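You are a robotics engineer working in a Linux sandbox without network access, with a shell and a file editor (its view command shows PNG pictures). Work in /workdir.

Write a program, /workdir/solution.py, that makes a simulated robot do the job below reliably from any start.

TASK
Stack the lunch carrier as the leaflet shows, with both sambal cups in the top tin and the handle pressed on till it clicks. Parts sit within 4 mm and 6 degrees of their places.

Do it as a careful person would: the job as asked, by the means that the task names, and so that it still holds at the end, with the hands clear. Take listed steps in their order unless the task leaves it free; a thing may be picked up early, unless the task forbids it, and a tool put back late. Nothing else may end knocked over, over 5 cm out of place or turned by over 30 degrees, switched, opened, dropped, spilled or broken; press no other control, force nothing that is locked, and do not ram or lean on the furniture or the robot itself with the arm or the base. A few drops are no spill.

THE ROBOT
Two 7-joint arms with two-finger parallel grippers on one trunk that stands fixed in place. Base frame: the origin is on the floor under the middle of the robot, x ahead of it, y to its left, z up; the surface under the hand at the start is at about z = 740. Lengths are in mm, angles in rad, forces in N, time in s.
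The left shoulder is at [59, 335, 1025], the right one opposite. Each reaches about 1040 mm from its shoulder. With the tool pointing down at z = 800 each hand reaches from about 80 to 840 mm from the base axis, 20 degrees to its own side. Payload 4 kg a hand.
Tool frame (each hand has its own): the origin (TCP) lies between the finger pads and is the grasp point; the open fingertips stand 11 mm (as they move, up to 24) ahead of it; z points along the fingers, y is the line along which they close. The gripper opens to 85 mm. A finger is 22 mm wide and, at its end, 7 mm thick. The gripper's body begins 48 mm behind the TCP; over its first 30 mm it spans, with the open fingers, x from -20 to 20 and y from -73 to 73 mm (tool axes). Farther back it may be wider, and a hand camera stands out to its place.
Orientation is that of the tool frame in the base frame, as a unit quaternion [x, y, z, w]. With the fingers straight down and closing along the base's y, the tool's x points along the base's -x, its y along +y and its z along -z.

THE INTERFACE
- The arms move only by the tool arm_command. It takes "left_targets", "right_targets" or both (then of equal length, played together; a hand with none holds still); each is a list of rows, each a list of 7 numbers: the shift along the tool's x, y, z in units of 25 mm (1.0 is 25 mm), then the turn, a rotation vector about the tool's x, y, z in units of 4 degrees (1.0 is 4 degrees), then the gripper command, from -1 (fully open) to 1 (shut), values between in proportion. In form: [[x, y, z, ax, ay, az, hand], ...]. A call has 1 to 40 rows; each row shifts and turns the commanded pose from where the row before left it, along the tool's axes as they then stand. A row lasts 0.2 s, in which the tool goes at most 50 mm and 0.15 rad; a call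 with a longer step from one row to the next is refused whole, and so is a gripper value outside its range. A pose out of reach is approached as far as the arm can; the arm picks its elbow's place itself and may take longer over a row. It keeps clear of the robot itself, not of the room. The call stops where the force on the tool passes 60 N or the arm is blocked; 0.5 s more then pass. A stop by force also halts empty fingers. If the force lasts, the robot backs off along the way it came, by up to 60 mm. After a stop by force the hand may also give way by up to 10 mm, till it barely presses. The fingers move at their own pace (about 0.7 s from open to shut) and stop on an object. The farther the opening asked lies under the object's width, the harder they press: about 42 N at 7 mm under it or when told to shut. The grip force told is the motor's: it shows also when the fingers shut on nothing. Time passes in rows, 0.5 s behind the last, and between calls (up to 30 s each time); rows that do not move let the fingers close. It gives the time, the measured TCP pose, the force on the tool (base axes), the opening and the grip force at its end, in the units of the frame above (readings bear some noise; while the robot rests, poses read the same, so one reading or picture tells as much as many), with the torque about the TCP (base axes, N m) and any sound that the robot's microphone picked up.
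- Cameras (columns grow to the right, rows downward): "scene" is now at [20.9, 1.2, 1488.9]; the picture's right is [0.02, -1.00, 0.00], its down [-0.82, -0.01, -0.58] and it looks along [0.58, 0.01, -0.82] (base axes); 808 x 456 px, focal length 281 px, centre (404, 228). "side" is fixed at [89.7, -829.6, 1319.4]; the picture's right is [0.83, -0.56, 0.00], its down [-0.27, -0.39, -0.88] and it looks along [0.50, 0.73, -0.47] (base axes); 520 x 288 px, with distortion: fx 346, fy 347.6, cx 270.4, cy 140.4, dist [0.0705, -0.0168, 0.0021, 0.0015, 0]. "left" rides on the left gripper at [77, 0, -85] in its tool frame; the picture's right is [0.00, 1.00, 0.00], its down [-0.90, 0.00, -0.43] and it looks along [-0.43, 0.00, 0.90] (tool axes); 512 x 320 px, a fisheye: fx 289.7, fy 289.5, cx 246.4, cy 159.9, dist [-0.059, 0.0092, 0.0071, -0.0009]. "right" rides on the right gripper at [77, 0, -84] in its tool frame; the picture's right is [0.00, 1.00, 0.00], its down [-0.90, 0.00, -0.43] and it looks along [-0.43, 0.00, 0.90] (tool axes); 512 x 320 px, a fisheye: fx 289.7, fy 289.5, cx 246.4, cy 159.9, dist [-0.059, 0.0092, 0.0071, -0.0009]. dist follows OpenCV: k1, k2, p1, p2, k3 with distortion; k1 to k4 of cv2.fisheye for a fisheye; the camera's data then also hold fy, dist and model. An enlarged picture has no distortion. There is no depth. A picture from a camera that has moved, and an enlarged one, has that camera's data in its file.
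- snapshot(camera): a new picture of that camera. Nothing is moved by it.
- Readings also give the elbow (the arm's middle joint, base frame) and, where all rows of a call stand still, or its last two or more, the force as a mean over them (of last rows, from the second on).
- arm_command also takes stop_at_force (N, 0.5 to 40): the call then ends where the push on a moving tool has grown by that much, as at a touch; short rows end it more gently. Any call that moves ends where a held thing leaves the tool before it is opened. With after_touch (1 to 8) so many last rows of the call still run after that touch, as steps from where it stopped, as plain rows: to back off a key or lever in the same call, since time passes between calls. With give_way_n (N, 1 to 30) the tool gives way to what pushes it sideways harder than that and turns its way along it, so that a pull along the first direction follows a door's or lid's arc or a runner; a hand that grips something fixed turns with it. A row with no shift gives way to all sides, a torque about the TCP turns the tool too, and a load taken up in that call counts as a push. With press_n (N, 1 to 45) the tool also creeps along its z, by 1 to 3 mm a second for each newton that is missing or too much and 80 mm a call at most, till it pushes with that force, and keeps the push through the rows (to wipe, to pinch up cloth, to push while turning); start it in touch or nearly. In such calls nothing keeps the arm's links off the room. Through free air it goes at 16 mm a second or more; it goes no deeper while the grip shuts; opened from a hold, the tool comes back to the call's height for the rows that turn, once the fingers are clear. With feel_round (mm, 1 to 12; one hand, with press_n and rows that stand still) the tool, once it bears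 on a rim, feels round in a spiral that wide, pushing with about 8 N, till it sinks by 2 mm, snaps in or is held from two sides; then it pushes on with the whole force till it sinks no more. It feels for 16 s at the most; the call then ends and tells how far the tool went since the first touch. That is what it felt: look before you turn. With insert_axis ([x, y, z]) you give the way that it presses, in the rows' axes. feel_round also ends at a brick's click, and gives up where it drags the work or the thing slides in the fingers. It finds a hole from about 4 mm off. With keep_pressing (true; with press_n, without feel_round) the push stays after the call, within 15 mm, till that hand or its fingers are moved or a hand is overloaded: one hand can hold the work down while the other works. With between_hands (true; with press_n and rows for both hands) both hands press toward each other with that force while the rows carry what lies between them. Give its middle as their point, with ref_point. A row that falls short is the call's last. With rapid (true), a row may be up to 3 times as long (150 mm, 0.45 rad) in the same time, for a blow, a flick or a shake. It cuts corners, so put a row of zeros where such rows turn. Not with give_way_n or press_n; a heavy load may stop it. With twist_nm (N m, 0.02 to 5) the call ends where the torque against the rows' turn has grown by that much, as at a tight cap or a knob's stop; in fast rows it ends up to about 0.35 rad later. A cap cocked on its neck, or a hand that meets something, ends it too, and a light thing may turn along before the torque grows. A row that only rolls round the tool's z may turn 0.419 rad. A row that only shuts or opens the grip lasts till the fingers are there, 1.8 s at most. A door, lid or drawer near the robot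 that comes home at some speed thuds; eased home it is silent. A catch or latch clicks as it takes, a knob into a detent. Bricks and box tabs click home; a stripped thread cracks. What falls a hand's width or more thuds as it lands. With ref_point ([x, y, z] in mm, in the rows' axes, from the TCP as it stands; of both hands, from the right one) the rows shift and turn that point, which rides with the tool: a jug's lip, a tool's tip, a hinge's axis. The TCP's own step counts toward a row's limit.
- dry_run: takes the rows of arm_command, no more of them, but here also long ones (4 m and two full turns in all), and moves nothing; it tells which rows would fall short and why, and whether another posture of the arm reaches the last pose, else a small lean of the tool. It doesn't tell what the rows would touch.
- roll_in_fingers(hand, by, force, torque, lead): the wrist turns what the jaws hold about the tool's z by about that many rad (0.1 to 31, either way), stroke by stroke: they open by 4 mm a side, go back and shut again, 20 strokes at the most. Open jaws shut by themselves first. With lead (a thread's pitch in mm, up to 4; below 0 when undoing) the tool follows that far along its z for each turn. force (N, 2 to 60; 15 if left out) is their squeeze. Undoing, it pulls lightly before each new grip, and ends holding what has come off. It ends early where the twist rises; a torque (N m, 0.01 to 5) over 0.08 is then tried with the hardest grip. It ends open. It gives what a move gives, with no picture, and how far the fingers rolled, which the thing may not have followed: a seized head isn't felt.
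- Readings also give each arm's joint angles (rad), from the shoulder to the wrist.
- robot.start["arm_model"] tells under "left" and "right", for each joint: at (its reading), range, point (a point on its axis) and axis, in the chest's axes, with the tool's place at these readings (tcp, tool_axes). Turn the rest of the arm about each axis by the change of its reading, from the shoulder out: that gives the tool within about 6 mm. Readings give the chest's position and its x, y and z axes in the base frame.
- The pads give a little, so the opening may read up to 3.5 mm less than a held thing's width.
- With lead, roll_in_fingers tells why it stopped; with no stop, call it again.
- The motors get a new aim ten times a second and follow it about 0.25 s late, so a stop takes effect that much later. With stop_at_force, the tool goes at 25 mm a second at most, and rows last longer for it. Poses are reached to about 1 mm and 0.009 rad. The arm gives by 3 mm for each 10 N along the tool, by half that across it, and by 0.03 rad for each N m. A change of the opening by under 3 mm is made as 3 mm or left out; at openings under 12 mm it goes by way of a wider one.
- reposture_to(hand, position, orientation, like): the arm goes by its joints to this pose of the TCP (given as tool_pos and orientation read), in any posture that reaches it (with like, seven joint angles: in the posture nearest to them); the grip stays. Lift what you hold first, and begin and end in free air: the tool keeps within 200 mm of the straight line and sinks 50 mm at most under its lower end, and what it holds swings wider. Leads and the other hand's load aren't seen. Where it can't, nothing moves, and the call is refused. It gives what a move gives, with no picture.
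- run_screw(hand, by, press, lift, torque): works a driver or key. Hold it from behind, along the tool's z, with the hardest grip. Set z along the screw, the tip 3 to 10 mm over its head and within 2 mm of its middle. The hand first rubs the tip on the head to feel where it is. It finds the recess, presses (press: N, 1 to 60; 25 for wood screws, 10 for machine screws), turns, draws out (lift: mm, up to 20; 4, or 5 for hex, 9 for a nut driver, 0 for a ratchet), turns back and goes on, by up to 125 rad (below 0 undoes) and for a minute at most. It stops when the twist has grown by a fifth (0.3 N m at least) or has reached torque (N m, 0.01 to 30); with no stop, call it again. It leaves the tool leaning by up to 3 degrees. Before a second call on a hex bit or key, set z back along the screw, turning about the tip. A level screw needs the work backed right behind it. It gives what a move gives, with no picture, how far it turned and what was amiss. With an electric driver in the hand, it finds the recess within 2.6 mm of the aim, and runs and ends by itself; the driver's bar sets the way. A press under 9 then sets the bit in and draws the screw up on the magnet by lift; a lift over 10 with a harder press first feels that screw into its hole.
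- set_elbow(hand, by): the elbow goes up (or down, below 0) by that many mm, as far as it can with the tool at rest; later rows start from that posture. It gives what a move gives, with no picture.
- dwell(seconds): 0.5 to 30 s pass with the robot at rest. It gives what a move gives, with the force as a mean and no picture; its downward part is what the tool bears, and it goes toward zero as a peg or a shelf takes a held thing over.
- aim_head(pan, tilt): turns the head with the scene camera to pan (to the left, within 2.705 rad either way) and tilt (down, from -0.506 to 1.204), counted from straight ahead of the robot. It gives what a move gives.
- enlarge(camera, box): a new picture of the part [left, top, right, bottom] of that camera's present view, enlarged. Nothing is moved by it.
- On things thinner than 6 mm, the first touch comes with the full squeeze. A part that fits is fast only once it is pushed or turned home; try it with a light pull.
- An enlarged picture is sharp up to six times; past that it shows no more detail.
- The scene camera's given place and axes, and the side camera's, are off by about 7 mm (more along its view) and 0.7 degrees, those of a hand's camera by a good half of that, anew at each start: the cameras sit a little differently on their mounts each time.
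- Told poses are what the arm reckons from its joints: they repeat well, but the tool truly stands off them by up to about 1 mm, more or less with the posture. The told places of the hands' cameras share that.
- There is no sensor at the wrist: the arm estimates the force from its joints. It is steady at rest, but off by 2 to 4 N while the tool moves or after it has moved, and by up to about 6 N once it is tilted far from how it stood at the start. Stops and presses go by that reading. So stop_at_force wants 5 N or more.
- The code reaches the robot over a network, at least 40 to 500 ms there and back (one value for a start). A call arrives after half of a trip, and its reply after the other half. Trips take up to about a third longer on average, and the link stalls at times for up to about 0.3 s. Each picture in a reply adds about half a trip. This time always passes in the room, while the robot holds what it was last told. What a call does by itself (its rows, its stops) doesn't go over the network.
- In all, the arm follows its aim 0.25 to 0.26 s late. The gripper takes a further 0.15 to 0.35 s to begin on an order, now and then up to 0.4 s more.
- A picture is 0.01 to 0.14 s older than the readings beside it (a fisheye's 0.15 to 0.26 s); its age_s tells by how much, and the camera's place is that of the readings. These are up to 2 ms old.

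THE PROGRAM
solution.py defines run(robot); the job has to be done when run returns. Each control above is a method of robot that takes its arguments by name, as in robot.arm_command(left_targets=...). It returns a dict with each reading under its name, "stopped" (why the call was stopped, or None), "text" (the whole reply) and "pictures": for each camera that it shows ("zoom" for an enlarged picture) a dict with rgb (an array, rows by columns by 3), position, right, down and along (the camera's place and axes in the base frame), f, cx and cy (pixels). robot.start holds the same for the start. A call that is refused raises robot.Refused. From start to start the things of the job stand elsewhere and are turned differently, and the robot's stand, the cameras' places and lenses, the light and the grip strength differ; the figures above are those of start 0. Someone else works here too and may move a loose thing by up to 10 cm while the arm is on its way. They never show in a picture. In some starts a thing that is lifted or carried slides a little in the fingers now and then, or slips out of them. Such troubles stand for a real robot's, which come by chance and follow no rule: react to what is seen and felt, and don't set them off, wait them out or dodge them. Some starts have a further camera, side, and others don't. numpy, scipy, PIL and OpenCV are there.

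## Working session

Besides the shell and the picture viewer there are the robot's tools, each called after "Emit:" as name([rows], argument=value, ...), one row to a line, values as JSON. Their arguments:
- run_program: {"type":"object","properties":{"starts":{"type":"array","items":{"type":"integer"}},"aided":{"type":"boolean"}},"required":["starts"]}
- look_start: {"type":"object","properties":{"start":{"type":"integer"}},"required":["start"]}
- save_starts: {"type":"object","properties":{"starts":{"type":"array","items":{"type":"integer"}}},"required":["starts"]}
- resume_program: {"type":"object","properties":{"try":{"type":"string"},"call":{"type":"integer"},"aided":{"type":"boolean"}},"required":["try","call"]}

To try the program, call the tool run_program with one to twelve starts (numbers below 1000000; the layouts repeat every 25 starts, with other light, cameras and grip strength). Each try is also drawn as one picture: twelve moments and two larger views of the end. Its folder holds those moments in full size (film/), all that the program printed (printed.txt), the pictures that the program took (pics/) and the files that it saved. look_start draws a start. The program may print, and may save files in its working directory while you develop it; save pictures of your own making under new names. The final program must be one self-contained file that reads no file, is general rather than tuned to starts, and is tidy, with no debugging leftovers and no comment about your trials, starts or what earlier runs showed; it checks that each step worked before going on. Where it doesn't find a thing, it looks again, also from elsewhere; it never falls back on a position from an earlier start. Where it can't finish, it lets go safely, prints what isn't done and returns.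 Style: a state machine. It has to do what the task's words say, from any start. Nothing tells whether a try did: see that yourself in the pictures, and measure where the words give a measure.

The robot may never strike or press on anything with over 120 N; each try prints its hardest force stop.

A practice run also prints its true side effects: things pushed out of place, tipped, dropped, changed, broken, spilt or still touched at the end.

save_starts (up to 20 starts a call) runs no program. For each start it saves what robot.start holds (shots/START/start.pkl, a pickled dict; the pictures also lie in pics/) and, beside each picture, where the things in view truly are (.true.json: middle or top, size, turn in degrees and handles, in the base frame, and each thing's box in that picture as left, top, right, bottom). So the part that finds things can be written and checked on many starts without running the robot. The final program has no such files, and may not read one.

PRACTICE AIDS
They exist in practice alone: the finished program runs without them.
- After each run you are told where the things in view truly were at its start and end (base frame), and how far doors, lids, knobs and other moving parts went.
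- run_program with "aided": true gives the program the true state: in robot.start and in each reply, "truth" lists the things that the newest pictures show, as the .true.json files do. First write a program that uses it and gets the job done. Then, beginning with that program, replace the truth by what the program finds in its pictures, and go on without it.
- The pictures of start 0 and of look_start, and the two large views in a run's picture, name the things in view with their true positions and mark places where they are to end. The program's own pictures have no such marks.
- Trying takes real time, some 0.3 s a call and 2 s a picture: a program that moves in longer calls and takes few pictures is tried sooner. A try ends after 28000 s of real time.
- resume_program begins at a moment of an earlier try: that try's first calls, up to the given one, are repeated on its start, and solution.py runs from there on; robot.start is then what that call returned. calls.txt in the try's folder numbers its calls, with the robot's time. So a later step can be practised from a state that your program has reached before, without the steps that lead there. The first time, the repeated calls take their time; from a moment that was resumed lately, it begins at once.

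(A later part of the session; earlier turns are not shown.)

```bash
cd /workdir && cat dev/p2_vision.py
```

```text
# ---------------------------------------------------------------- shapes of the parts
# An edge set has one row for each point on an edge: its position, then the edge's direction.

def circle(radius, z, count):
    points = ring(radius, z, count)
    return np.c_[points, -points[:, 1] / radius, points[:, 0] / radius, np.zeros(count)]


def drum(radius, bottom, top, eye, count):
    """The outline of a drum seen from above: the far part of its top edge, and the near part of its bottom edge."""
    edges = circle(radius, top, count)
    near = edges[:, :2] @ eye[:2] > radius ** 2
    if bottom is None:
        return edges[~near]
    edges[near, 2] = bottom
    return edges


def polyline(points, step):
    rows = []
    for a, b in itertools.pairwise(np.array(points, float)):
        length = np.linalg.norm(b - a)
        count = max(1, round(length / step))
        t = (np.arange(count)[:, None] + 0.5) / count
        rows.append(np.c_[a + t * (b - a), np.tile((b - a) / length, (count, 1))])
    return np.vstack(rows)


def rectangle(x0, x1, y, z, step):
    return polyline([(x0, -y, z), (x1, -y, z), (x1, y, z), (x0, y, z), (x0, -y, z)], step)


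def rod(a, b, radius, eye, step):
    """The two outlines of a round rod as seen from the eye."""
    a, b = np.array(a, float), np.array(b, float)
    aside = np.cross(b - a, eye - a)
    aside *= radius / np.linalg.norm(aside)
    return np.vstack([polyline([a + s, b + s], step) for s in (aside, -aside)])


def both_ends(edges):
    return np.vstack([edges, edges * (-1, 1, 1, -1, 1, 1)])


def edges_of(shape, eye):
    if shape == "rim":
        return np.vstack([circle(TIN_R, 0, 72), circle(TIN_INNER, 0, 72)])
    if shape == "lugs":
        outside = [(TIN_R + 1, -10), (LUG_END, -10), (LUG_END, 10), (TIN_R + 1, 10)]
        return both_ends(np.vstack([polyline([(*p, LUG_TOP) for p in outside], 2),
                                    polyline([(*p, LUG_BOTTOM) for p in outside], 5),
                                    rectangle(POST_X - 2.7, POST_X + 2.7, 7.2, LUG_TOP, 2)]))
    if shape == "base":
        return np.vstack([circle(BASE_R, BASE_TOP, 72), circle(BASE_R - 5, BASE_TOP, 48)])
    if shape == "posts":
        return both_ends(np.vstack([polyline([(POST_X + x, y, 10), (POST_X + x, y, POST_TOP - 9)], 7)
                                    for x, y in itertools.product((-1.5, 1.5), (-6, 6))]))
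    if shape == "tips":
        tapers = [polyline([(POST_X + x, 2 * y, POST_TOP), (POST_X + x, 6 * y, POST_TOP - 9),
                            (POST_X + x, 6 * y, POST_TOP - 30)], 2)
                  for x, y in itertools.product((-1.5, 1.5), (-1, 1))]
        return both_ends(np.vstack([rectangle(POST_X - 1.5, POST_X + 1.5, 2, POST_TOP, 0.6), *tapers]))
    if shape == "cup":
        return np.vstack([drum(CUP_R, -4.5, -1.2, eye, 64), circle(19, -CUP_H, 36)])
    if shape == "lid":
        return np.vstack([drum(LID_R, -2.4, 0, eye, 96), drum(KNOB_R - 0.6, None, KNOB_H - 1.5, eye, 40),
                          rod((0, 0, 13), (0, 0, 21), KNOB_R - 0.35, eye, 1.5)])
    bar, inner = BAR_UNDER + 3, LUG_END - 11
    return np.vstack([
        *(polyline([(-inner, y, z), (inner, y, z)], 5) for y in (-10, 10) for z in (BAR_UNDER, bar)),
        both_ends(np.vstack([rectangle(inner, LUG_END, 10, SOCKET_END, 2.5),
                             *(polyline([(x, y, z), (x, y, SOCKET_END)], 2.5)
                               for x, z in ((inner, BAR_UNDER), (LUG_END, bar)) for y in (-10, 10))])),
        *(rod((side * 47.6, 0, -10), (side * 51.45, 0, -33), 2, eye, 2.5) for side in (1, -1)),
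        rod((5 - GRIP_HALF, 0, 0), (GRIP_HALF - 5, 0, 0), GRIP_R - 0.35, eye, 3)])


SHAPES = {"tin": ("rim", "lugs"), "frame": ("base", "posts", "tips"), "cup": ("cup",), "lid": ("lid",),
          "handle": ("handle",)}


def inside(kind, points):
    """Which points lie inside a part or, where kind is an opening in mm, inside the gripper."""
    x, y, z = np.abs(points[..., 0]), np.abs(points[..., 1]), points[..., 2]
    r = np.hypot(x, y)

    def within(value, low, high):
        return (value > low + 0.2) & (value < high - 0.2)

    if kind == "tin":
        slot = (np.abs(x - POST_X) < 2.9) & (y < 7.4)
        return (within(z, -TIN_H, 0) & (r < TIN_R - 0.5) & ((r > TIN_INNER + 0.3) | (z < -22))
                | within(z, LUG_BOTTOM, LUG_TOP) & within(x, TIN_INNER, LUG_END) & (y < 9.8) & ~slot)
    if kind == "frame":
        half = np.minimum(6, 2 + (POST_TOP - z) * 4 / 9)
        return within(x, POST_X - 1.5, POST_X + 1.5) & (y < half - 0.2) & within(z, 0, POST_TOP)
    if kind == "cup":
        return within(z, -CUP_H, -1.2) & (r < np.where(z > -4.5, CUP_R - 0.2, 18.8))
    if kind == "lid":
        return within(z, -2.4, 0) & (r < LID_R - 0.3) | within(z, -1, KNOB_H - 1.5) & (r < KNOB_R - 1)
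    if kind == "handle":
        bottom = np.where(x > LUG_END - 10.8, SOCKET_END, BAR_UNDER)
        return ((x < LUG_END - 0.2) & (y < 9.8) & within(z, bottom, BAR_UNDER + 3)
                | (x < GRIP_HALF) & (np.hypot(y, z) < GRIP_R - 0.8))
    back, aside = tip_ahead(kind) - z, y - kind / 2
    return ((x < 12.5) & within(back, -1.5, 42) & within(aside, -0.5, 16)
            | (x < 21) & within(back, 33, 130) & within(aside, np.minimum(-0.5, 45 - back), back - 10) & (y < 76)
            | (x < 22) & within(z, -130, -44) & (y < 45))


# ---------------------------------------------------------------- pictures

def camera_pose(picture):
    T = np.eye(4)
    T[:3] = np.c_[picture["right"], picture["down"], picture["along"], picture["position"]]
    return T


class View:
    """An undistorted picture, its edges, and the solids that may hide things in it."""

    def __init__(self, picture, correction=np.eye(4), solids=()):
        self.told = camera_pose(picture)
        self.camera = self.told @ correction
        self.solids = list(solids)
        self.focal, self.centre = picture["f"], np.array([picture["cx"], picture["cy"]]) - 0.5
        self.colour = cv2.GaussianBlur(np.log(picture["rgb"].astype(np.float32) + 15), (0, 0), 0.9)
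        self.size = np.array(self.colour.shape[1::-1])
        self.usual = np.percentile(self.colour.mean(axis=2), 40)
        slope = (cv2.Sobel(self.colour, cv2.CV_32F, 1, 0) + 1j * cv2.Sobel(self.colour, cv2.CV_32F, 0, 1)) / 8
        # Squaring doubles the angle, so an edge counts whichever of its sides is the brighter.
        doubled = (slope ** 2).mean(axis=2)
        self.strong = max(0.045, 3.5 * np.sqrt(np.median(np.abs(doubled))))
        self.hints = {}
        self.edges = {0: (doubled / (np.abs(doubled) + self.strong ** 2)).astype(np.complex64)}

    def project(self, points, camera=None):
        camera = self.camera if camera is None else camera
        local = (points - camera[:3, 3]) @ camera[:3, :3]
        return local[..., :2] / np.maximum(local[..., 2:], 1) * self.focal + self.centre

    def shows(self, pixels, border=3):
        return np.all((pixels >= border) & (pixels < self.size - border - 1), axis=-1)

    def frames(self, T, kind):
        """Whether most of a part lies within the picture."""
        return self.shows(self.project(apply(T, ring(CUP_R if kind == "cup" else TIN_R, 0)))).mean() > 0.8

    def scale(self, point):
        """Pixels to the mm at a point."""
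        return self.focal / max(30.0, (point - self.camera[:3, 3]) @ self.camera[:3, 2])

    def visible(self, points, solids):
        ray = self.camera[:3, 3] - points
        length = np.linalg.norm(ray, axis=1, keepdims=True)
        steps = np.minimum(np.r_[np.arange(0.6, 20, 0.8), np.arange(20, 330, 2.5)], length - 15)
        marched = points[:, None] + steps[..., None] * (ray / length)[:, None]
        seen = self.shows(self.project(points))
        for kind, T in self.solids + solids:
            seen &= ~inside(kind, apply(inverse(T), marched)).any(axis=1)
        return seen

    def blurred(self, pixels):
        level = max(0, round(2 * np.log2(max(pixels, 0.1) / 0.7)))
        if level not in self.edges:
            pair = cv2.GaussianBlur(self.edges[0].view(np.float32).reshape(*self.size[::-1], 2), (0, 0),
                                    0.7 * 2 ** (level / 2))
            self.edges[level] = pair.view(np.complex64)[..., 0] * np.float32(2 ** (level / 4))
        return self.edges[level]

    def score(self, candidates, edges, blur):
        """For each candidate pose, how well the edge set lies on the picture's edges."""
        local = (inverse(self.camera) @ candidates).astype(np.float32)
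        edges = edges.astype(np.float32)
        at = local[:, :3, :3] @ edges[:, :3].T + local[:, :3, 3:]
        along = local[:, :3, :3] @ edges[:, 3:].T
        depth = np.maximum(at[:, 2], 1)
        u, v = at[:, 0] / depth, at[:, 1] / depth
        normal = (along[:, 1] - v * along[:, 2]) - 1j * (along[:, 0] - u * along[:, 2])
        u = np.rint(u * self.focal + self.centre[0]).astype(int)
        v = np.rint(v * self.focal + self.centre[1]).astype(int)
        shown = (u >= 0) & (u < self.size[0]) & (v >= 0) & (v < self.size[1])
        field = self.blurred(blur * self.focal / float(np.median(depth[:, 0])))[v * shown, u * shown]
        return ((field * np.conj(normal) ** 2).real / (np.abs(normal) ** 2 + 1e-6) * shown).sum(axis=1)

    def match(self, T, edges, reach):
        """For each edge point, the picture's edge next to it: its place, normal and strength."""
        points = apply(T, edges[:, :3])
        pixels = self.project(points)
        along = self.project(points + edges[:, 3:] @ T[:3, :3].T) - pixels
        along /= np.linalg.norm(along, axis=1, keepdims=True) + 1e-9
        normal = along[:, ::-1] * (-1, 1)
        half = max(2.0, reach * self.scale(points.mean(axis=0)))
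        offsets = np.arange(-np.ceil(half) - 1.5, np.ceil(half) + 1.6, 0.5)
        grid = (pixels[:, None, None] + offsets[:, None, None] * normal[:, None, None]
                + np.array([-1.5, 0, 1.5])[:, None] * along[:, None, None])
        profile = np.stack([map_coordinates(self.colour[..., c], [grid[..., 1], grid[..., 0]], order=1,
                                            mode="nearest").mean(axis=2) for c in range(3)])
        slope = np.sqrt(((profile[..., 2:] - profile[..., :-2]) ** 2).mean(axis=0))
        before, middle, after, offsets = slope[:, :-2], slope[:, 1:-1], slope[:, 2:], offsets[2:-2]
        strength = middle ** 2 / (middle ** 2 + self.strong ** 2) * (middle >= before) * (middle > after)
        pick = np.arange(len(edges)), np.argmax(strength * np.exp(-(offsets / half) ** 2), axis=1)
        finer = (after - before)[pick] / np.maximum((2 * middle - before - after)[pick], 1e-6) / 4
        shift = offsets[pick[1]] + np.clip(finer, -0.25, 0.25)
        return pixels + shift[:, None] * normal, normal, strength[pick]

    def paint(self, points):
        """The colours at these points: brightness over the picture's, log red/green, log blue/green."""
        pixels = np.clip(np.rint(self.project(points)).astype(int), 0, self.size - 1)
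        red, green, blue = np.moveaxis(self.colour[pixels[..., 1], pixels[..., 0]], -1, 0)
        return np.stack([(red + green + blue) / 3 - self.usual, red - green, blue - green], axis=-1)


Fit = namedtuple("Fit", "pose support matches")
GOOD_SUPPORT, SURE_SUPPORT = 0.6, 0.85


def sightings(views, kind, T, shapes=None, riders=()):
    """For each view, the edges of a part that it should show; riders are solids that go with the part."""
    result = []
    for view in views:
        eye = apply(inverse(T), view.camera[:3, 3])
        edges = np.vstack([edges_of(shape, eye) if isinstance(shape, str) else shape
                           for shape in shapes or SHAPES[kind]])
        edges = edges[view.visible(apply(T, edges[:, :3]), [(kind, T)] + [(sort, T @ at) for sort, at in riders])]
        if len(edges) >= 8:
            result.append((view, edges))
    return result


def search(seen, T, spread, count=2500):
    """The pose near T that fits best, by ever finer random trials; spread is as for pose()."""
    random = np.random.default_rng(0)
    spread = np.array(spread, float)
    size = max(np.linalg.norm(edges[:, :3], axis=1).mean() for _, edges in seen)
    blur = max(spread[:3].max(), np.radians(spread[3:].max()) * min(size, 70)) / 6
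    trials = np.vstack([np.zeros(6), random.uniform(-1, 1, (count, 6)) * spread])
    jitter = spread / 4
    while True:
        score = sum(view.score(T @ poses(trials), edges[::1 + len(edges) // 300], blur) for view, edges in seen)
        best = trials[np.argsort(-score)[:30]]
        if blur < 0.3:
            return T @ pose(*best[0])
        trials = np.vstack([best, np.repeat(best, 20, axis=0) + random.normal(size=(600, 6)) * jitter])
        trials = np.clip(trials, -1.3 * spread, 1.3 * spread)
        blur, jitter = blur * 0.65, jitter * 0.6


def misfit(matches, T):
    """The weighted distances, in pixels, of the model's edges from those matched to them."""
    return np.concatenate([((view.project(apply(T, points)) - found) * normal).sum(axis=1) * strength
                           for view, points, found, normal, strength in matches])


def polish(seen, T, spread):
    """Settles the pose on the nearest edges; support is the share of edge points that found one."""
    free = np.array(spread) > 0
    slack = np.array(spread, float)[free]

    def moved(x):
        step = np.zeros(6)
        step[free] = x
        return T @ pose(*step)

    x = np.zeros(free.sum())
    for reach in (1.0, 0.7, 0.5):
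        matches = [(view, edges[:, :3], *view.match(moved(x), edges, reach)) for view, edges in seen]
        x = least_squares(lambda x: np.r_[misfit(matches, moved(x)), 2 * x / slack], x,
                          loss="cauchy", f_scale=0.8, max_nfev=8).x
    strength = np.concatenate([match[4] for match in matches])
    close = np.abs(misfit(matches, moved(x))) < strength * np.concatenate(
        [np.full(len(edges), max(1.2, 0.4 * view.scale(apply(T, edges[0, :3])))) for view, edges in seen])
    return Fit(moved(x), float(np.mean(close & (strength > 0.3))), matches)


def fit(views, kind, T, spread, shapes=None, count=2500, riders=()):
    """Finds a part within spread of T. Rings within rings mislead a search over heights, so it goes in layers."""
    best = Fit(T, 0.0, [])
    layer = np.minimum(spread, (np.inf, np.inf, 5, np.inf, np.inf, np.inf))
    for dz in sorted(7 * np.arange(-(spread[2] // 7), spread[2] // 7 + 1), key=abs):
        start = T @ pose(z=dz)
        seen = sightings(views, kind, start, shapes, riders)
        if seen:
            start = search(seen, start, layer, count)
            seen = sightings(views, kind, start, shapes, riders)
        if seen:
            best = max(best, polish(seen, start, layer), key=lambda found: found.support)
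        if best.support > SURE_SUPPORT:
            break
    return best


# ---------------------------------------------------------------- finding the parts

def disc(radius, z):
    return np.vstack([ring(radius * share, z, 16) for share in (0.45, 0.75, 1)])


# Places on each kind of part, and the colours that each part has there, as View.paint gives them.
PATCHES = {
    "tin": (np.vstack([ring(TIN_R + 0.3, z, 32) for z in (-14, -22, -30)] + [ring(TIN_INNER - 0.3, -9, 32)]),
            disc(38, -18)),
    "frame": (disc(50, BASE_TOP),),
    "lid": (disc(50, 0.2)[16:], disc(6, KNOB_H)),
    "cup": (disc(15, 0), ring(CUP_R - 1, -17, 24)),
    "handle": (corners(np.linspace(-28, 28, 15), (GRIP_R, -GRIP_R), (0,)),),
}
COLOURS = {
    "green": ((-0.1, -0.29, -0.5), (1.0, 0.04, -0.1)),
    "yellow": ((0.0, 0.28, -1.22), (-0.2, -0.35, -0.85)),
    "blue": ((-0.25, -0.13, 0.33), (0.4, 0.42, -0.68)),
    "pink": ((0.15, 0.75, 0.0), (0.2, 0.75, -0.5)),
    "cream": ((0.65, 0.13, -0.25), (0.8, 0.1, -0.21)),
    "frame": ((0.8, 0.05, -0.1),),
    "lid": ((1.05, 0.03, -0.1), (-0.7, 0.1, -0.15)),
    "cup": ((1.0, 0.14, -0.12), (-0.75, 1.0, -0.35)),
    "handle": ((-0.35, 0.12, -0.09),),
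}
GOOD_COLOUR = 0.42


def discord(view, name, T):
    """How far the colours at a pose are from those of the named part."""
    kind, worst = kind_of(name), []
    for patch, colour in zip(PATCHES[kind], COLOURS[name.split()[0]]):
        points = apply(T, patch)
        points = points[view.visible(points, [(kind, T)])]
        if len(points) >= 4:
            worst.append(np.linalg.norm((np.median(view.paint(points), axis=0) - colour) * (0.4, 1, 1)))
    return max(worst, default=np.inf)


def shows_knob(view, T):
    """Tells the lid from an open tin, whose rim is as wide, by the dark knob on the bright plate."""
    plate, knob = (np.median(view.paint(apply(T, patch))[:, 0]) for patch in PATCHES["lid"])
    return plate - knob > 0.7


def hints(view, name, level):
    """Places at that height where a part's round edge, or the handle's black grip, may be."""
    kind = kind_of(name)
    if (kind, level) not in view.hints:
        xs, ys = np.arange(250, 1000, 4), np.arange(-780, 781, 4)
        places = np.stack(np.meshgrid(xs, ys, [level], indexing="ij"), axis=-1)[:, :, 0].astype(float)
        shown = view.shows(view.project(places), 0)
        if kind == "handle":
            off = (view.paint(places) - (-0.7, 0.1, -0.1)) * (0.4, 1, 1)
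            score = cv2.GaussianBlur(np.exp(-(off ** 2).sum(axis=-1) / 0.1) * shown, (0, 0), 2.5)
        else:
            radius, z = {"tin": (TIN_R - 1.5, 0), "frame": (BASE_R, BASE_TOP), "lid": (LID_R, 0), "cup": (CUP_R, 0)}[kind]
            candidates = np.tile(np.eye(4), (shown.sum(), 1, 1))
            candidates[:, :3, 3] = places[shown]
            score = np.zeros(shown.shape)
            score[shown] = view.score(candidates, circle(radius, z, 32), 2.0) if shown.any() else 0
        peaks = (score == maximum_filter(score, 7)) & (score > 0)
        view.hints[kind, level] = places[peaks][np.argsort(-score[peaks])[:{"cup": 40, "handle": 5}.get(kind, 16)]]
    return view.hints[kind, level]


def turned(view, kind, T, reach):
    """The pose within reach of T, at any heading, that lies best on the picture's edges."""
    start, best = vector(T), []
    shifts = np.arange(-reach, reach + 1, 4)
    steps = np.insert(corners(shifts, shifts, np.arange(-14, 16, 2.5 if reach else 1)), [2, 3, 3], 0, axis=1)
    for start[3] in range(0, 360 if kind == "handle" else 180, 30):
        for _, edges in sightings([view], kind, pose(*start), SHAPES[kind][1:2]):
            trials, edges = poses(start + steps), edges[::1 + len(edges) // 90]
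            score = view.score(trials, edges, 1 + reach / 20) / len(edges)
            best.append((score.max(), trials[score.argmax()]))
    return max(best, key=lambda pair: pair[0], default=(0, T))[1]


def find(view, name, level):
    """All poses at that height where the picture shows such a part, each with how well it does."""
    kind, result = kind_of(name), []
    for place in hints(view, name, level):
        if kind == "handle":
            found = fit([view], kind, turned(view, kind, pose(*place, roll=93), 28), (4, 0, 4, 0, 4, 0), count=300)
        elif discord(view, name, pose(*place)) < GOOD_COLOUR:
            found = fit([view], kind, pose(*place), (6, 6, 0, 0, 0, 0), SHAPES[kind][:1], 200)
            if kind in ("tin", "frame"):
                found = fit([view], kind, turned(view, kind, found.pose, 0), (3, 3, 0, 5, 0, 0), count=300)
        else:
            continue
        off = discord(view, name, found.pose)
        if found.support > GOOD_SUPPORT - 0.1 and off < GOOD_COLOUR and view.frames(found.pose, kind):
            result.append((found.support - off, found.pose))
    return result


def find_leaflet(view):
    """Cylinders that cover the leaflet: a wide white sheet that rises from the table, leaning back."""
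    xs, ys = np.arange(560, 1000, 5), np.arange(-600, 601, 5)
    places = np.stack(np.meshgrid(xs, ys, [TABLE], indexing="ij"), axis=-1)[:, :, 0]
    off = np.linalg.norm((view.paint(places) - (0.95, 0.04, -0.08)) * (0.3, 1, 1), axis=-1)
    white = ((off < 0.33) & view.shows(view.project(places))).astype(np.uint8)
    white = cv2.morphologyEx(white, cv2.MORPH_CLOSE, np.ones((1, 3)))
    white = cv2.morphologyEx(white, cv2.MORPH_OPEN, np.ones((1, 37)), borderValue=0)
    foot = np.where(white.sum(axis=0) > 5, xs[white.argmax(axis=0)], np.nan)
    cylinders = set()
    for i in range(4, len(ys) - 4, 7):
        slope = (foot[i + 4] - foot[i - 4]) / 40
        if abs(slope) < 0.5:
            cylinders |= {(foot[i] + back, ys[i] - slope * back, 30, TABLE + min(270, 2.2 * back))
                          for back in (22, 50, 85, 125, 165) if foot[i] + back < 1030}
    return cylinders
```

```bash
cd /workdir && cat dev/p3_job.py
```

```text
# ---------------------------------------------------------------- the job

class Job:
    """The state machine. Each state is a method that returns the next state, or raises Setback."""

    PATIENCE = 8    # setbacks with one part before the job is given up

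    def __init__(self, robot):
        self.link = Link(robot)
        self.hands = [Hand(self.link, "left"), Hand(self.link, "right")]
        self.world = World()
        self.scene = None                   # the scene camera's whole picture
        self.scene_correction = np.eye(4)
        self.landmarks = []                 # places as the scene camera told them, and as a hand measured them
        self.first_leaflet = set()
        self.anchor = None                  # the frame's pose when a hand last measured it
        self.frame_measured = False
        self.plan = None
        self.held = None                    # the pose of the held part in the tool's frame
        self.lost_at = None                 # where the part in work was let go, or looked for in vain
        self.clicked = False
        self.setbacks = Counter()           # for each part
        self.tries = Counter()              # for each step of the present hold

    def run(self):
        state = self.begin
        while state:
            try:
                state = state()
            except Setback as setback:
                print(f"{self.name or 'end'}, {state.__name__}: {setback}")
                self.setbacks[self.name] += 1
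                if state in (self.give_up, self.finish):
                    break
                state = self.recover if self.setbacks[self.name] <= self.PATIENCE else self.give_up
        left = [name for name in ORDER if name not in self.world.stacked]
        print("Not done: " + ", ".join(left) if left else "The lunch carrier is stacked and its handle has clicked.")

    # ------------------------------------------------------------ what is in work

    @property
    def name(self):
        """The part in work."""
        return next((name for name in ORDER if name not in self.world.stacked), None)

    @property
    def kind(self):
        return kind_of(self.name)

    @property
    def hand(self):
        return self.plan.hand

    @property
    def grasp(self):
        """The planned grasp, or the one that the picture showed."""
        return self.plan.grasp if self.held is None else self.plan.grasp._replace(tool=inverse(self.held))

    @property
    def part(self):
        """The pose of the held part."""
        return self.hand.pose @ self.held

    def loaded(self, hand):
        return self.held is not None and hand is self.hand

    def free_hands(self):
        """The hands that hold nothing, the one used last first."""
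        hands = sorted(self.hands, key=lambda hand: not (self.plan and hand is self.hand))
        return [hand for hand in hands if not self.loaded(hand)]

    def still_holds(self):
        return abs(self.hand.width - self.plan.grasp.width) < (2.3 if self.kind in ("tin", "cup") else 4)

    # ------------------------------------------------------------ moving

    def way_to(self, hand, target, margin=0):
        if self.loaded(hand):
            body = self.world.carried(self.name, self.grasp)
        else:
            body = gripper_outline(max(hand.opening, hand.width))
        return self.world.route(hand, hand.joints, hand.pose, target, body, self.world.obstacles(margin=margin))

    def go(self, hand, target, wary=False):
        """Goes to the target over everything in the way; if wary, and able, also over where the frame may be moved."""
        for other in self.hands:
            if other is not hand and gap(other.pose, other.home)[0] > 30:
                self.park(other)
        way = wary and self.way_to(hand, target, 100) or self.way_to(hand, target)
        if not way:
            raise Setback(f"no way for the {hand.side} arm")
        hand.travel(way[0], 30 if self.loaded(hand) else 42)

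    def park(self, hand):
        """Brings the hand out of the scene camera's view, and an empty hand's arm into its usual posture."""
        if self.loaded(hand):
            upright = pose(*hand.home[:3, 3], heading_of(hand.home), *vector(hand.pose)[4:])
            way = self.way_to(hand, upright) or self.kind != "tin" and self.way_to(hand, hand.home)
            return hand.travel(way[0], 30) if way else self.rise(hand)
        if gap(hand.pose, hand.home)[0] > 10:
            way = self.way_to(hand, hand.home)
            hand.travel(way[0]) if way else self.rise(hand)
        if hand.home_joints is None:
            hand.home_joints = hand.joints
        if np.abs(hand.joints - hand.home_joints).max() > 0.7 or gap(hand.pose, hand.home)[0] > 30:
            self.link.call("reposture_to", hand=hand.side, position=hand.home[:3, 3].tolist(),
                           orientation=Rotation.from_matrix(hand.home[:3, :3]).as_quat().tolist(),
                           like=hand.home_joints.tolist())

    def rise(self, hand):
        """Goes up and toward the parking place, without turning, till the hand is well over everything."""
        start = hand.pose
        for share in (0, 0.25, 0.5, 0.75):
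            target = start.copy()
            target[:3, 3] += share * (hand.home[:3, 3] - start[:3, 3])
            target[2, 3] = max(start[2, 3], TABLE + POST_TOP + (170 if is_level(start) else 130))
            way = self.way_to(hand, target)
            if way:
                return hand.travel(way[0], 30)
        raise Setback(f"no way up for the {hand.side} arm")

    def hover_over(self, hands, target, offset, headings):
        """Brings one of the hands to where it looks down on the target; returns that hand."""
        for hand in hands:
            turns = sorted(headings, key=lambda heading: abs(wrap(heading - heading_of(hand.pose))))
            for heading in turns:
                T = self.world.vantage(hand, pose(heading=heading, roll=180), target, offset)
                if hand.chain.awkwardness(T) < 0.9 and self.way_to(hand, T):
                    hand.opening = 85.0
                    self.go(hand, T)
                    return hand
        raise Setback("no hand can get a look at it")

    def put(self, target, speed=12.0):
        """Brings the held part to a pose in free air, and corrects what the arm misses."""
        for _ in range(3):
            self.hand.move(target @ inverse(self.held), speed)
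            off = vector(inverse(target) @ self.part)
            if np.all(np.abs(wrap(off)) < (0.4, 0.9, 1.5, 0.6, 1, 1)):
                break

    def lower(self, target, force, speed=5.0):
        """Lowers the held part till it touches; returns how far over the target it came to rest."""
        self.hand.feel(target @ inverse(self.held), force, speed)
        if not self.still_holds():
            raise Setback("it left the fingers")
        return self.part[2, 3] - target[2, 3]

    def let_go(self):
        """Opens the fingers and draws them clear of the part."""
        hand = self.hand
        self.lost_at, self.held = hand.pose[:2, 3], None
        hand.grip(self.plan.grasp.release)
        hand.move(backed(hand.pose), 12)

    # ------------------------------------------------------------ seeing

    def note_parts(self, views, carrier):
        """Notes where the pictures show the loose parts and, if asked, the carrier; returns the names of those seen."""
        world, taken, seen = self.world, [], set()
        wanted = [name for name in ORDER if name not in world.stacked and (name != self.name or self.held is None)]
        levels = {name.split()[0]: resting(name, 0, 0)[2, 3] for name in wanted}
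        top, at = world.top()
        if carrier:
            levels[top] = TABLE + at[2, 3]
        finds = [(quality, sort, T) for sort, level in levels.items() for view in views
                 for quality, T in find(view, sort, level) if self.plausible(view, T, sort == top)]
        for _, sort, T in sorted(finds, key=lambda found: -found[0]):
            names = [name for name in wanted + [top] if name.split()[0] == sort and name not in seen]
            radius = CUP_R if sort == "cup" else 20 if sort == "handle" else TIN_R
            if not names or any(np.linalg.norm(T[:2, 3] - at) < 0.8 * (radius + other) for at, other in taken):
                continue
            name = min(names, key=lambda name: gap(world.loose[name], T)[0] if name in world.loose else 1000)
            seen.add(name)
            taken.append((T[:2, 3], radius))
            if name == top:
                self.note_carrier(top, T)
            else:
                world.loose[name] = T
                world.known_table.append(T[:2, 3])
        return seen

    def plausible(self, view, T, is_carrier):
        """The carrier is never far from where it was measured, and nothing is seen through its top."""
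        if self.anchor is None:
            return True
        if is_carrier:
            return np.linalg.norm(T[:2, 3] - self.anchor[:2, 3]) < 170
        top = (self.world.frame @ self.world.top()[1])[:3, 3]
        return np.linalg.norm(view.project(T[:3, 3]) - view.project(top)) > 35 * view.scale(top)

    def note_carrier(self, top, T):
        """Compares a rough sighting of the carrier's top part with the frame's pose so far."""
        old = self.world.frame
        heading = heading_of(old if top == "lid" else T)
        if (not self.frame_measured or np.linalg.norm(T[:2, 3] - old[:2, 3]) > 15
                or abs(wrap(heading - heading_of(old), 180)) > 15):
            self.world.frame, self.frame_measured = self.like_anchor(pose(*T[:2, 3], TABLE, heading)), False

    def like_anchor(self, frame):
        """The frame's two ends are alike; this keeps which is which."""
        flipped = self.anchor is not None and abs(wrap(heading_of(frame) - heading_of(self.anchor))) > 90
        return frame @ pose(heading=180 * flipped)

    def fit_top(self, views, frame, spread, turn):
        """Finds the frame's pose by the carrier's top part."""
        top, at = self.world.top()
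        found = fit(views, kind_of(top), frame @ at, (spread, spread, 0, turn * (top != "lid"), 0, 0),
                    riders=self.world.solids(inverse(at)))
        return found._replace(pose=found.pose @ inverse(at))

    def fit_tips(self, views, frame, turn):
        """Refines the frame's pose by the tips of its uprights."""
        return fit(views, "frame", frame, (3, 3, 0, turn, 0, 0), ["tips"], 1200, self.world.solids(np.eye(4)))

    def view_carrier(self):
        """A picture of the carrier from above."""
        frame = self.world.frame
        hand = self.hover_over(self.free_hands(), apply(frame, [0, 0, POST_TOP]), (28, 0, 72),
                               heading_of(frame) + np.arange(0, 360, 45))
        return hand.view(apply(frame, np.vstack([ring(80, POST_TOP), ring(70, 0)])))

    def measure_carrier(self, view):
        """Measures the frame, and how its top part sits in it; returns whether the picture shows both."""
        world, (name, at) = self.world, self.world.top()
        starts = [(0, 5, 3)] + [(heading, 20, 15) for heading in (0, 30, -30, 60, -60, 90)]
        for heading, spread, turn in starts:
            top = self.fit_top([view], world.frame @ pose(heading=heading), spread, turn)
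            if top.support > GOOD_SUPPORT + 0.1 and (name != "lid" or shows_knob(view, top.pose @ at)):
                tips = self.fit_tips([view], top.pose, turn if name == "lid" else 2.5)
                if tips.support > GOOD_SUPPORT - 0.15:
                    world.frame = self.anchor = self.like_anchor(tips.pose)
                    self.frame_measured = True
                    if name in world.stacked:
                        sits = vector(inverse(world.frame) @ top.pose @ at)
                        world.stacked[name] = pose(*sits[:3], wrap(sits[3], 180))
                    return True
        return False

    def measure_part(self, T, spread):
        """Measures the loose part in work, which the hand looks at."""
        kind, world = self.kind, self.world
        in_carrier = world.on_carrier(T)
        turn = spread * (kind in ("tin", "handle"))
        view = self.hand.view(apply(T, outline_of(kind) * 1.1), world.solids(world.frame))
        if kind == "handle":
            spreads = spread, 2, spread, 3, turn, 1
        else:
            spreads = spread, spread, 2 + 3 * in_carrier, turn, 5 * in_carrier, 5 * in_carrier
        found = fit([view], kind, T, spreads)
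        if found.support < GOOD_SUPPORT + 0.1 * (kind == "tin") or kind == "lid" and not shows_knob(view, found.pose):
            self.lost_at = world.loose.pop(self.name)[:2, 3]
            raise Setback("it is not where it was last seen")
        world.loose[self.name] = found.pose
        return found.pose

    def view_held(self, more=()):
        """A picture of the held part, and of more points."""
        return self.hand.view(np.vstack([apply(self.part, outline_of(self.kind)), *more]))

    def measure_held(self, views):
        """Measures how the part sits in the fingers."""
        turn, best = self.kind in ("tin", "handle"), None
        for spread in (4, 10, 18):
            found = fit(views, self.kind, self.part, (spread, spread, spread, spread * turn, spread, spread))
            if best is None or found.support > best.support + 0.05:
                best = found
            if best.support > SURE_SUPPORT - 0.05:
                break
        if best.support < GOOD_SUPPORT:
            raise Setback("it is not seen in the fingers")
        self.held = inverse(self.hand.pose) @ best.pose

    # ------------------------------------------------------------ states: finding the things

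    def begin(self):
        self.link.call("aim_head", pan=0, tilt=0.9)
        return self.survey

    def survey(self):
        """Looks over both halves of the table with the scene camera."""
        world = self.world
        for hand in self.hands:
            self.park(hand)
        if self.scene is None:
            self.scene = self.link.call("snapshot", camera="scene")["pictures"]["scene"]
        whole = View(self.scene)
        halves = [whole.project(corners((280, 1000), (-130 * sign, 740 * sign), (TABLE, TABLE + 50))) for sign in (1, -1)]
        views = [View(self.link.enlarge("scene", self.scene, pixels), self.scene_correction) for pixels in halves]
        if len(world.stacked) < 3:
            leaflet = find_leaflet(views[0]) | find_leaflet(views[1])
            world.leaflet = self.first_leaflet | leaflet
            if self.frame_measured and not self.first_leaflet:
                self.first_leaflet = leaflet
        self.note_parts(views, carrier=True)
        if world.frame is None:
            return self.sweep
        if self.held is None and self.name not in world.loose:
            return self.inspect if self.plan else self.sweep
        if self.held is None and self.lost_at is not None:
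            if np.linalg.norm(world.loose[self.name][:2, 3] - self.lost_at) < 10:
< truncated lines 304-308 >
...the hands' cameras, from where the part in work was lost outward."""
        world, start = self.world, (500, 0) if self.lost_at is None else self.lost_at
        spots = corners((500, 740), (-470, -150, 150, 470), (TABLE,))
        missing = {self.name} | ({"frame"} if world.frame is None else set())
        for spot in sorted(spots, key=lambda spot: np.linalg.norm(spot[:2] - start)):
            hands = sorted(self.hands, key=lambda hand: -hand.sign * spot[1])
            try:
                hand = self.hover_over(hands, spot, (-20, 0, 310), range(0, 360, 45))
            except Setback:
                continue
            missing -= self.note_parts([hand.view(apply(pose(*spot), ring(330, 0)))], carrier="frame" in missing)
            if not missing:
                break
        if world.frame is None or self.name not in world.loose:
            raise Setback("it is not to be seen on the table" if self.name in missing else "the frame is not to be seen")
        return self.prepare

    def prepare(self):
        self.lost_at = None
        if not all(hand.calibrated for hand in self.hands):
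            return self.calibrate
        return self.choose if self.frame_measured else self.measure

    def calibrate(self):
        """Finds how a hand's camera truly sits, from three views of a tin that stands on the table."""
        hand, world = next(hand for hand in self.hands if not hand.calibrated), self.world

        def bother(name):
            at = world.loose[name][:2, 3]
            return np.linalg.norm(at - (500, 300 * hand.sign)) + 2 * max(0, 260 - np.linalg.norm(at - world.frame[:2, 3]))

        tins = sorted((name for name in TINS if name in world.loose), key=bother)
        name = tins[self.setbacks[self.name] // 2 % len(tins)]
        rough = tin = world.loose[name]
        away = tin[:3, 3] - hand.chain.shoulder
        sights = []
        for turn, offset in ((-90, (40, 0, 140)), (0, (30, 0, 250)), (90, (40, 0, 140))):
            heading = np.degrees(np.arctan2(away[1], away[0])) + turn * hand.sign
            self.hover_over([hand], tin[:3, 3], offset, [heading])
            view = hand.view(apply(tin, ring(90, 0)))
            found = fit([view], "tin", tin, (20 if sights else 36, 20 if sights else 36, 21, 10, 1, 1), count=4000)
            found = fit([view], "tin", found.pose, (2, 2, 4, 2, 3, 3))
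            if found.support < SURE_SUPPORT - 0.07:
                raise Setback(f"the {name} tin is not where it was last seen")
            sights.append((view.told, inverse(view.camera) @ found.pose))
            tin = resting(name, *found.pose[:2, 3], heading_of(found.pose))

        def residuals(x):
            true = inverse(tin @ pose(x[6], x[7], 0, x[8]))
            offs = [wrap(vector(true @ told @ pose(*x[:6]) @ seen)) for told, seen in sights]
            return np.r_[(np.array(offs) / (0.4, 0.4, 0.7, 0.4, 0.6, 0.6)).ravel(), x[:6] / (3, 3, 6, 0.35, 0.35, 0.35)]

        solution = least_squares(residuals, np.zeros(9))
        if np.abs(solution.fun).max() > 6:
            raise Setback(f"the views of the {name} tin disagree")
        hand.correction, hand.calibrated = pose(*solution.x[:6]), True
        world.loose[name] = tin @ pose(*solution.x[6:8], 0, solution.x[8])
        self.landmarks.append((rough[:3, 3], world.loose[name][:3, 3]))
        return self.prepare

    def measure(self):
        """Measures the carrier; the first time, it also puts the scene camera right by what the hands measured."""
        rough = self.world.frame
        if not self.measure_carrier(self.view_carrier()):
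            raise Setback("the carrier is not where it was last seen")
        if not self.landmarks:
            return self.choose
        told, true = np.array(self.landmarks + [(rough[:3, 3], self.world.frame[:3, 3])]).transpose(1, 0, 2)
        camera = camera_pose(self.scene)

        def bearings(points, x):
            local = apply(inverse(camera @ pose(*x)), points)
            return local[:, :2] / local[:, 2:]

        def residuals(x):
            return np.r_[400 * (bearings(true, x) - bearings(told, np.zeros(6))).ravel(), x / (6, 6, 12, 0.7, 0.7, 0.7)]

        self.scene_correction = pose(*least_squares(residuals, np.zeros(6), loss="soft_l1").x)
        self.landmarks = []
        return self.survey

    # ------------------------------------------------------------ states: one part

    def choose(self):
        """Plans the next move of the part in work. A hold that has failed twice is given up for a new one."""
        world, name = self.world, self.name
        if self.held is not None:
            self.tries["carry"] += 1
            plan = self.tries["carry"] == 1 and world.plan_held(self.hand, name, self.grasp, world.ends(name))
            self.plan = plan or self.way_to_table()
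            return self.carry
        for hand in self.hands:
            self.park(hand)
        part = world.loose[name]
        plan = world.plan(self.hands, name, part, world.ends(name)) or world.plan_relay(self.hands, name, part)
        if not plan:
            raise Setback("no arm can bring it to the carrier")
        self.plan, self.tries = plan, Counter()
        return self.look

    def way_to_table(self):
        for ends in self.world.free_spots(self.name):
            plan = self.world.plan_held(self.hand, self.name, self.grasp, ends, relay=True)
            if plan:
                return plan
        raise Setback("no free spot to set it down")

    def pick_pose(self):
        return self.world.loose[self.name] @ pose(heading=self.plan.turn) @ self.plan.grasp.tool

    def look(self):
        """Measures the part from afar, and once more from just over it."""
        hand, part = self.hand, self.world.loose[self.name]
        hand.opening = self.plan.grasp.opening
        self.go(hand, self.world.look_pose(hand, self.name, part, self.pick_pose()))
        part = self.measure_part(part, 14)
        self.go(hand, backed(self.pick_pose()))
        self.measure_part(part, 4)
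        return self.take

    def take(self):
        """Goes down, shuts the fingers, lifts the part a little and sees how it sits."""
        hand, pick = self.hand, self.pick_pose()
        hand.move(backed(pick), 12)
        if hand.feel(pick, 7) and gap(hand.pose, pick)[0] > 4:
            raise Setback("the fingers touched something on their way to it")
        hand.grip(self.plan.grasp.squeeze)
        if not self.still_holds():
            raise Setback(f"the fingers shut to {hand.width:.0f} mm")
        self.held = inverse(hand.pose) @ self.world.loose.pop(self.name) @ pose(heading=self.plan.turn)
        hand.move(raised(hand.pose, 20), 8)
        self.measure_held([self.view_held()])
        return self.carry

    def carry(self):
        over = self.world.hover(self.name, self.plan.end, self.plan.relay)
        self.go(self.hand, over @ self.grasp.tool, wary=not self.plan.relay)
        if not self.still_holds():
            raise Setback("it left the fingers")
        return self.set_down if self.plan.relay else self.align

    def set_down(self):
        """Sets the part on the table, to be taken anew."""
        with suppress(Setback):
            self.measure_held([self.view_held()])
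        self.put(raised(self.plan.end, 25))
        if self.lower(raised(self.plan.end, -2), 6) > 8:
            raise Setback("it met something over the table")
        self.world.loose[self.name] = self.plan.end
        self.let_go()
        self.lost_at = None
        return self.survey

    def align(self):
        """Sees the held part and the carrier in the same pictures, and brings the part over its place."""
        hand, world = self.hand, self.world
        seat, threads = inverse(world.frame) @ self.plan.end, self.kind in ("tin", "handle")
        if self.kind == "lid":
            toward_camera = (hand.pose @ hand.mount)[:2, 3] - self.part[:2, 3]
            aside = pose(*toward_camera * -45 / np.linalg.norm(toward_camera)) @ hand.pose
            if hand.chain.follow(hand.joints, line(hand.pose, aside)):
                hand.move(aside, 12)
        views = [self.view_held([] if self.kind == "tin" else [apply(world.frame @ world.top()[1], ring(TIN_R, 0))])]
        if threads:
            tips = apply(world.frame, corners((-POST_X, POST_X), (0,), (POST_TOP,)))
            tip = tips[np.argmax(apply(inverse(hand.pose), tips)[:, 0])]
            views.append(hand.view(tip + corners((-4, 4), (-4, 4), (-15, 45))))
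        self.measure_held(views)
        for view in views:
            view.solids.append((self.kind, self.part))
        found = self.fit_top(views[:1], world.frame, 4, 0)
        if threads and found.support > GOOD_SUPPORT:
            found = self.fit_tips(views[1:], found.pose, 0)
        if found.support < GOOD_SUPPORT - 0.15 * threads:
            self.frame_measured = False
            raise Setback("the carrier is not where it was last seen")
        world.frame = found.pose
        self.plan = self.plan._replace(end=world.frame @ seat)
        self.put(world.hover(self.name, self.plan.end, False))
        return self.thread if threads else self.seat

    def thread(self):
        """Lowers both slots or sockets over the tips of the uprights, and sees that they went in."""
        mouth = LUG_BOTTOM if self.kind == "tin" else SOCKET_END
        touching = raised(self.plan.end, TABLE + POST_TOP - mouth - self.plan.end[2, 3])
        if self.kind == "tin" and self.lower(raised(touching, 12), 6) > 4:
            raise Setback("it met an upright with its bottom")
        self.put(raised(touching, 4), 5)
        before = self.held
        short = self.lower(raised(touching, -7), 6, 2.5)
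        self.measure_held([self.view_held()])
        if short > 3 or max(gap(before, self.held)) > 2.5:
            self.hand.move(raised(self.hand.pose, 20), 8)
            self.tries["thread"] += 1
            if self.tries["thread"] % 3 == 0:
                raise Setback("it does not go over the uprights")
            self.put(self.world.hover(self.name, self.plan.end, False))
            return self.align
        self.held = before
        return self.seat

    def seat(self):
        """Lowers the part onto its place."""
        end = self.plan.end
        if self.part[2, 3] > end[2, 3] + 20 and self.lower(raised(end, 10), 8) < 3:
            self.put(raised(end, 8), 5)
        short = self.lower(raised(end, -2.5), 7, 2.5) - 2.5
        if short > 4.5:
            raise Setback(f"it sticks {short:.0f} mm over its place")
        if self.name == TINS[0]:
            return self.pull_nearer
        return self.press if self.kind == "handle" else self.release

    def pull_nearer(self):
        """Slides a frame that stands almost out of reach a little nearer, by the first tin."""
        frame = self.world.handier_frame(self.hands)
        if frame is not None:
            end = frame @ inverse(self.world.frame) @ self.plan.end
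            if self.hand.chain.follow(self.hand.joints, line(self.hand.pose, end @ inverse(self.held))):
                self.hand.move(raised(end, 1) @ inverse(self.held), 4)
                self.plan = self.plan._replace(end=end)
                self.world.frame, self.frame_measured = frame, False
        return self.release

    def press(self):
        """Presses the handle down, harder each time, once more after it has clicked, and takes the load off again."""
        hand = self.hand
        self.link.heard = ""
        for depth in (9, 14, 19, 23, 26):
            last = "snap" in self.link.heard
            start, pressed = hand.pose, raised(hand.pose, -depth)
            if hand.send(hand.rows(line(start, pressed), 3) + hand.still(3) + hand.rows(line(pressed, start), 3)) or last:
                break
        self.clicked = self.clicked or "snap" in self.link.heard
        return self.release

    def release(self):
        self.let_go()
        return self.inspect

    def inspect(self):
        """Looks at the carrier and sees whether the part in work sits in its place."""
        world, name, kind = self.world, self.name, self.kind
        world.stacked[name] = world.place(name)
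        try:
            if kind == "handle" and is_level(self.hand.pose):
                view, seen = self.hand.view(apply(world.frame @ seat_of(name), outline_of(kind))), True
            else:
                view = self.view_carrier()
                seen = self.measure_carrier(view)
        finally:
            del world.stacked[name]
        if not (seen or self.measure_carrier(view) or kind in ("tin", "lid") and self.frame_measured):
            self.frame_measured = False
            raise Setback("the carrier is not where it was last seen")
        view.solids += world.solids(world.frame)
        place, turn = world.frame @ world.place(name), kind in ("tin", "handle")
        searches = [(3, 3, 3, 3 * turn, 1, 1), (10, 10, 14, 8 * turn, 8, 8)]
        for spread in searches + [(6, 6, POST_TOP - world.place(name)[2, 3] + 21, 4, 8, 8)] * (kind == "tin"):
            found = fit([view], kind, place, spread)
            if found.support > GOOD_SUPPORT + 0.15:
                break
        if found.support < GOOD_SUPPORT + 0.1 * (kind != "handle") or kind == "lid" and not shows_knob(view, found.pose):
            print(f"{name}, inspect: it is not seen in the carrier")
            return self.sweep
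        off, self.lost_at = inverse(place) @ found.pose, None
        if np.linalg.norm(off[:2, 3]) > 3.5 or abs(off[2, 3]) > 3.3 or tilt_of(off) > (10 if kind == "cup" else 4):
            world.loose[name] = found.pose
            raise Setback(f"it sits {np.linalg.norm(off[:3, 3]):.1f} mm and {tilt_of(off):.0f} degrees off its place")
        if kind == "handle" and not self.clicked:
            world.loose[name] = found.pose
            raise Setback("it has not clicked")
        world.stacked[name] = world.place(name) @ pose(*off[:2, 3], 0, heading_of(off))
        return self.survey if self.name else self.finish

    # ------------------------------------------------------------ states: ending and setbacks

    def finish(self):
        for hand in self.hands:
            self.park(hand)
        return None

    def recover(self):
        """Opens fingers that have shut on nothing, and looks at everything anew."""
        if self.plan and self.hand.opening == self.plan.grasp.squeeze and (self.held is None or not self.still_holds()):
            self.let_go()
        return self.survey

    def give_up(self):
        """Sets down what is held and parks the hands."""
        if self.held is not None:
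            if self.still_holds():
                self.plan = self.way_to_table()
                self.go(self.hand, self.world.hover(self.name, self.plan.end, True) @ self.grasp.tool)
                self.lower(raised(self.plan.end, -2), 6)
            self.let_go()
        return self.finish


def run(robot):
    Job(robot).run()
```

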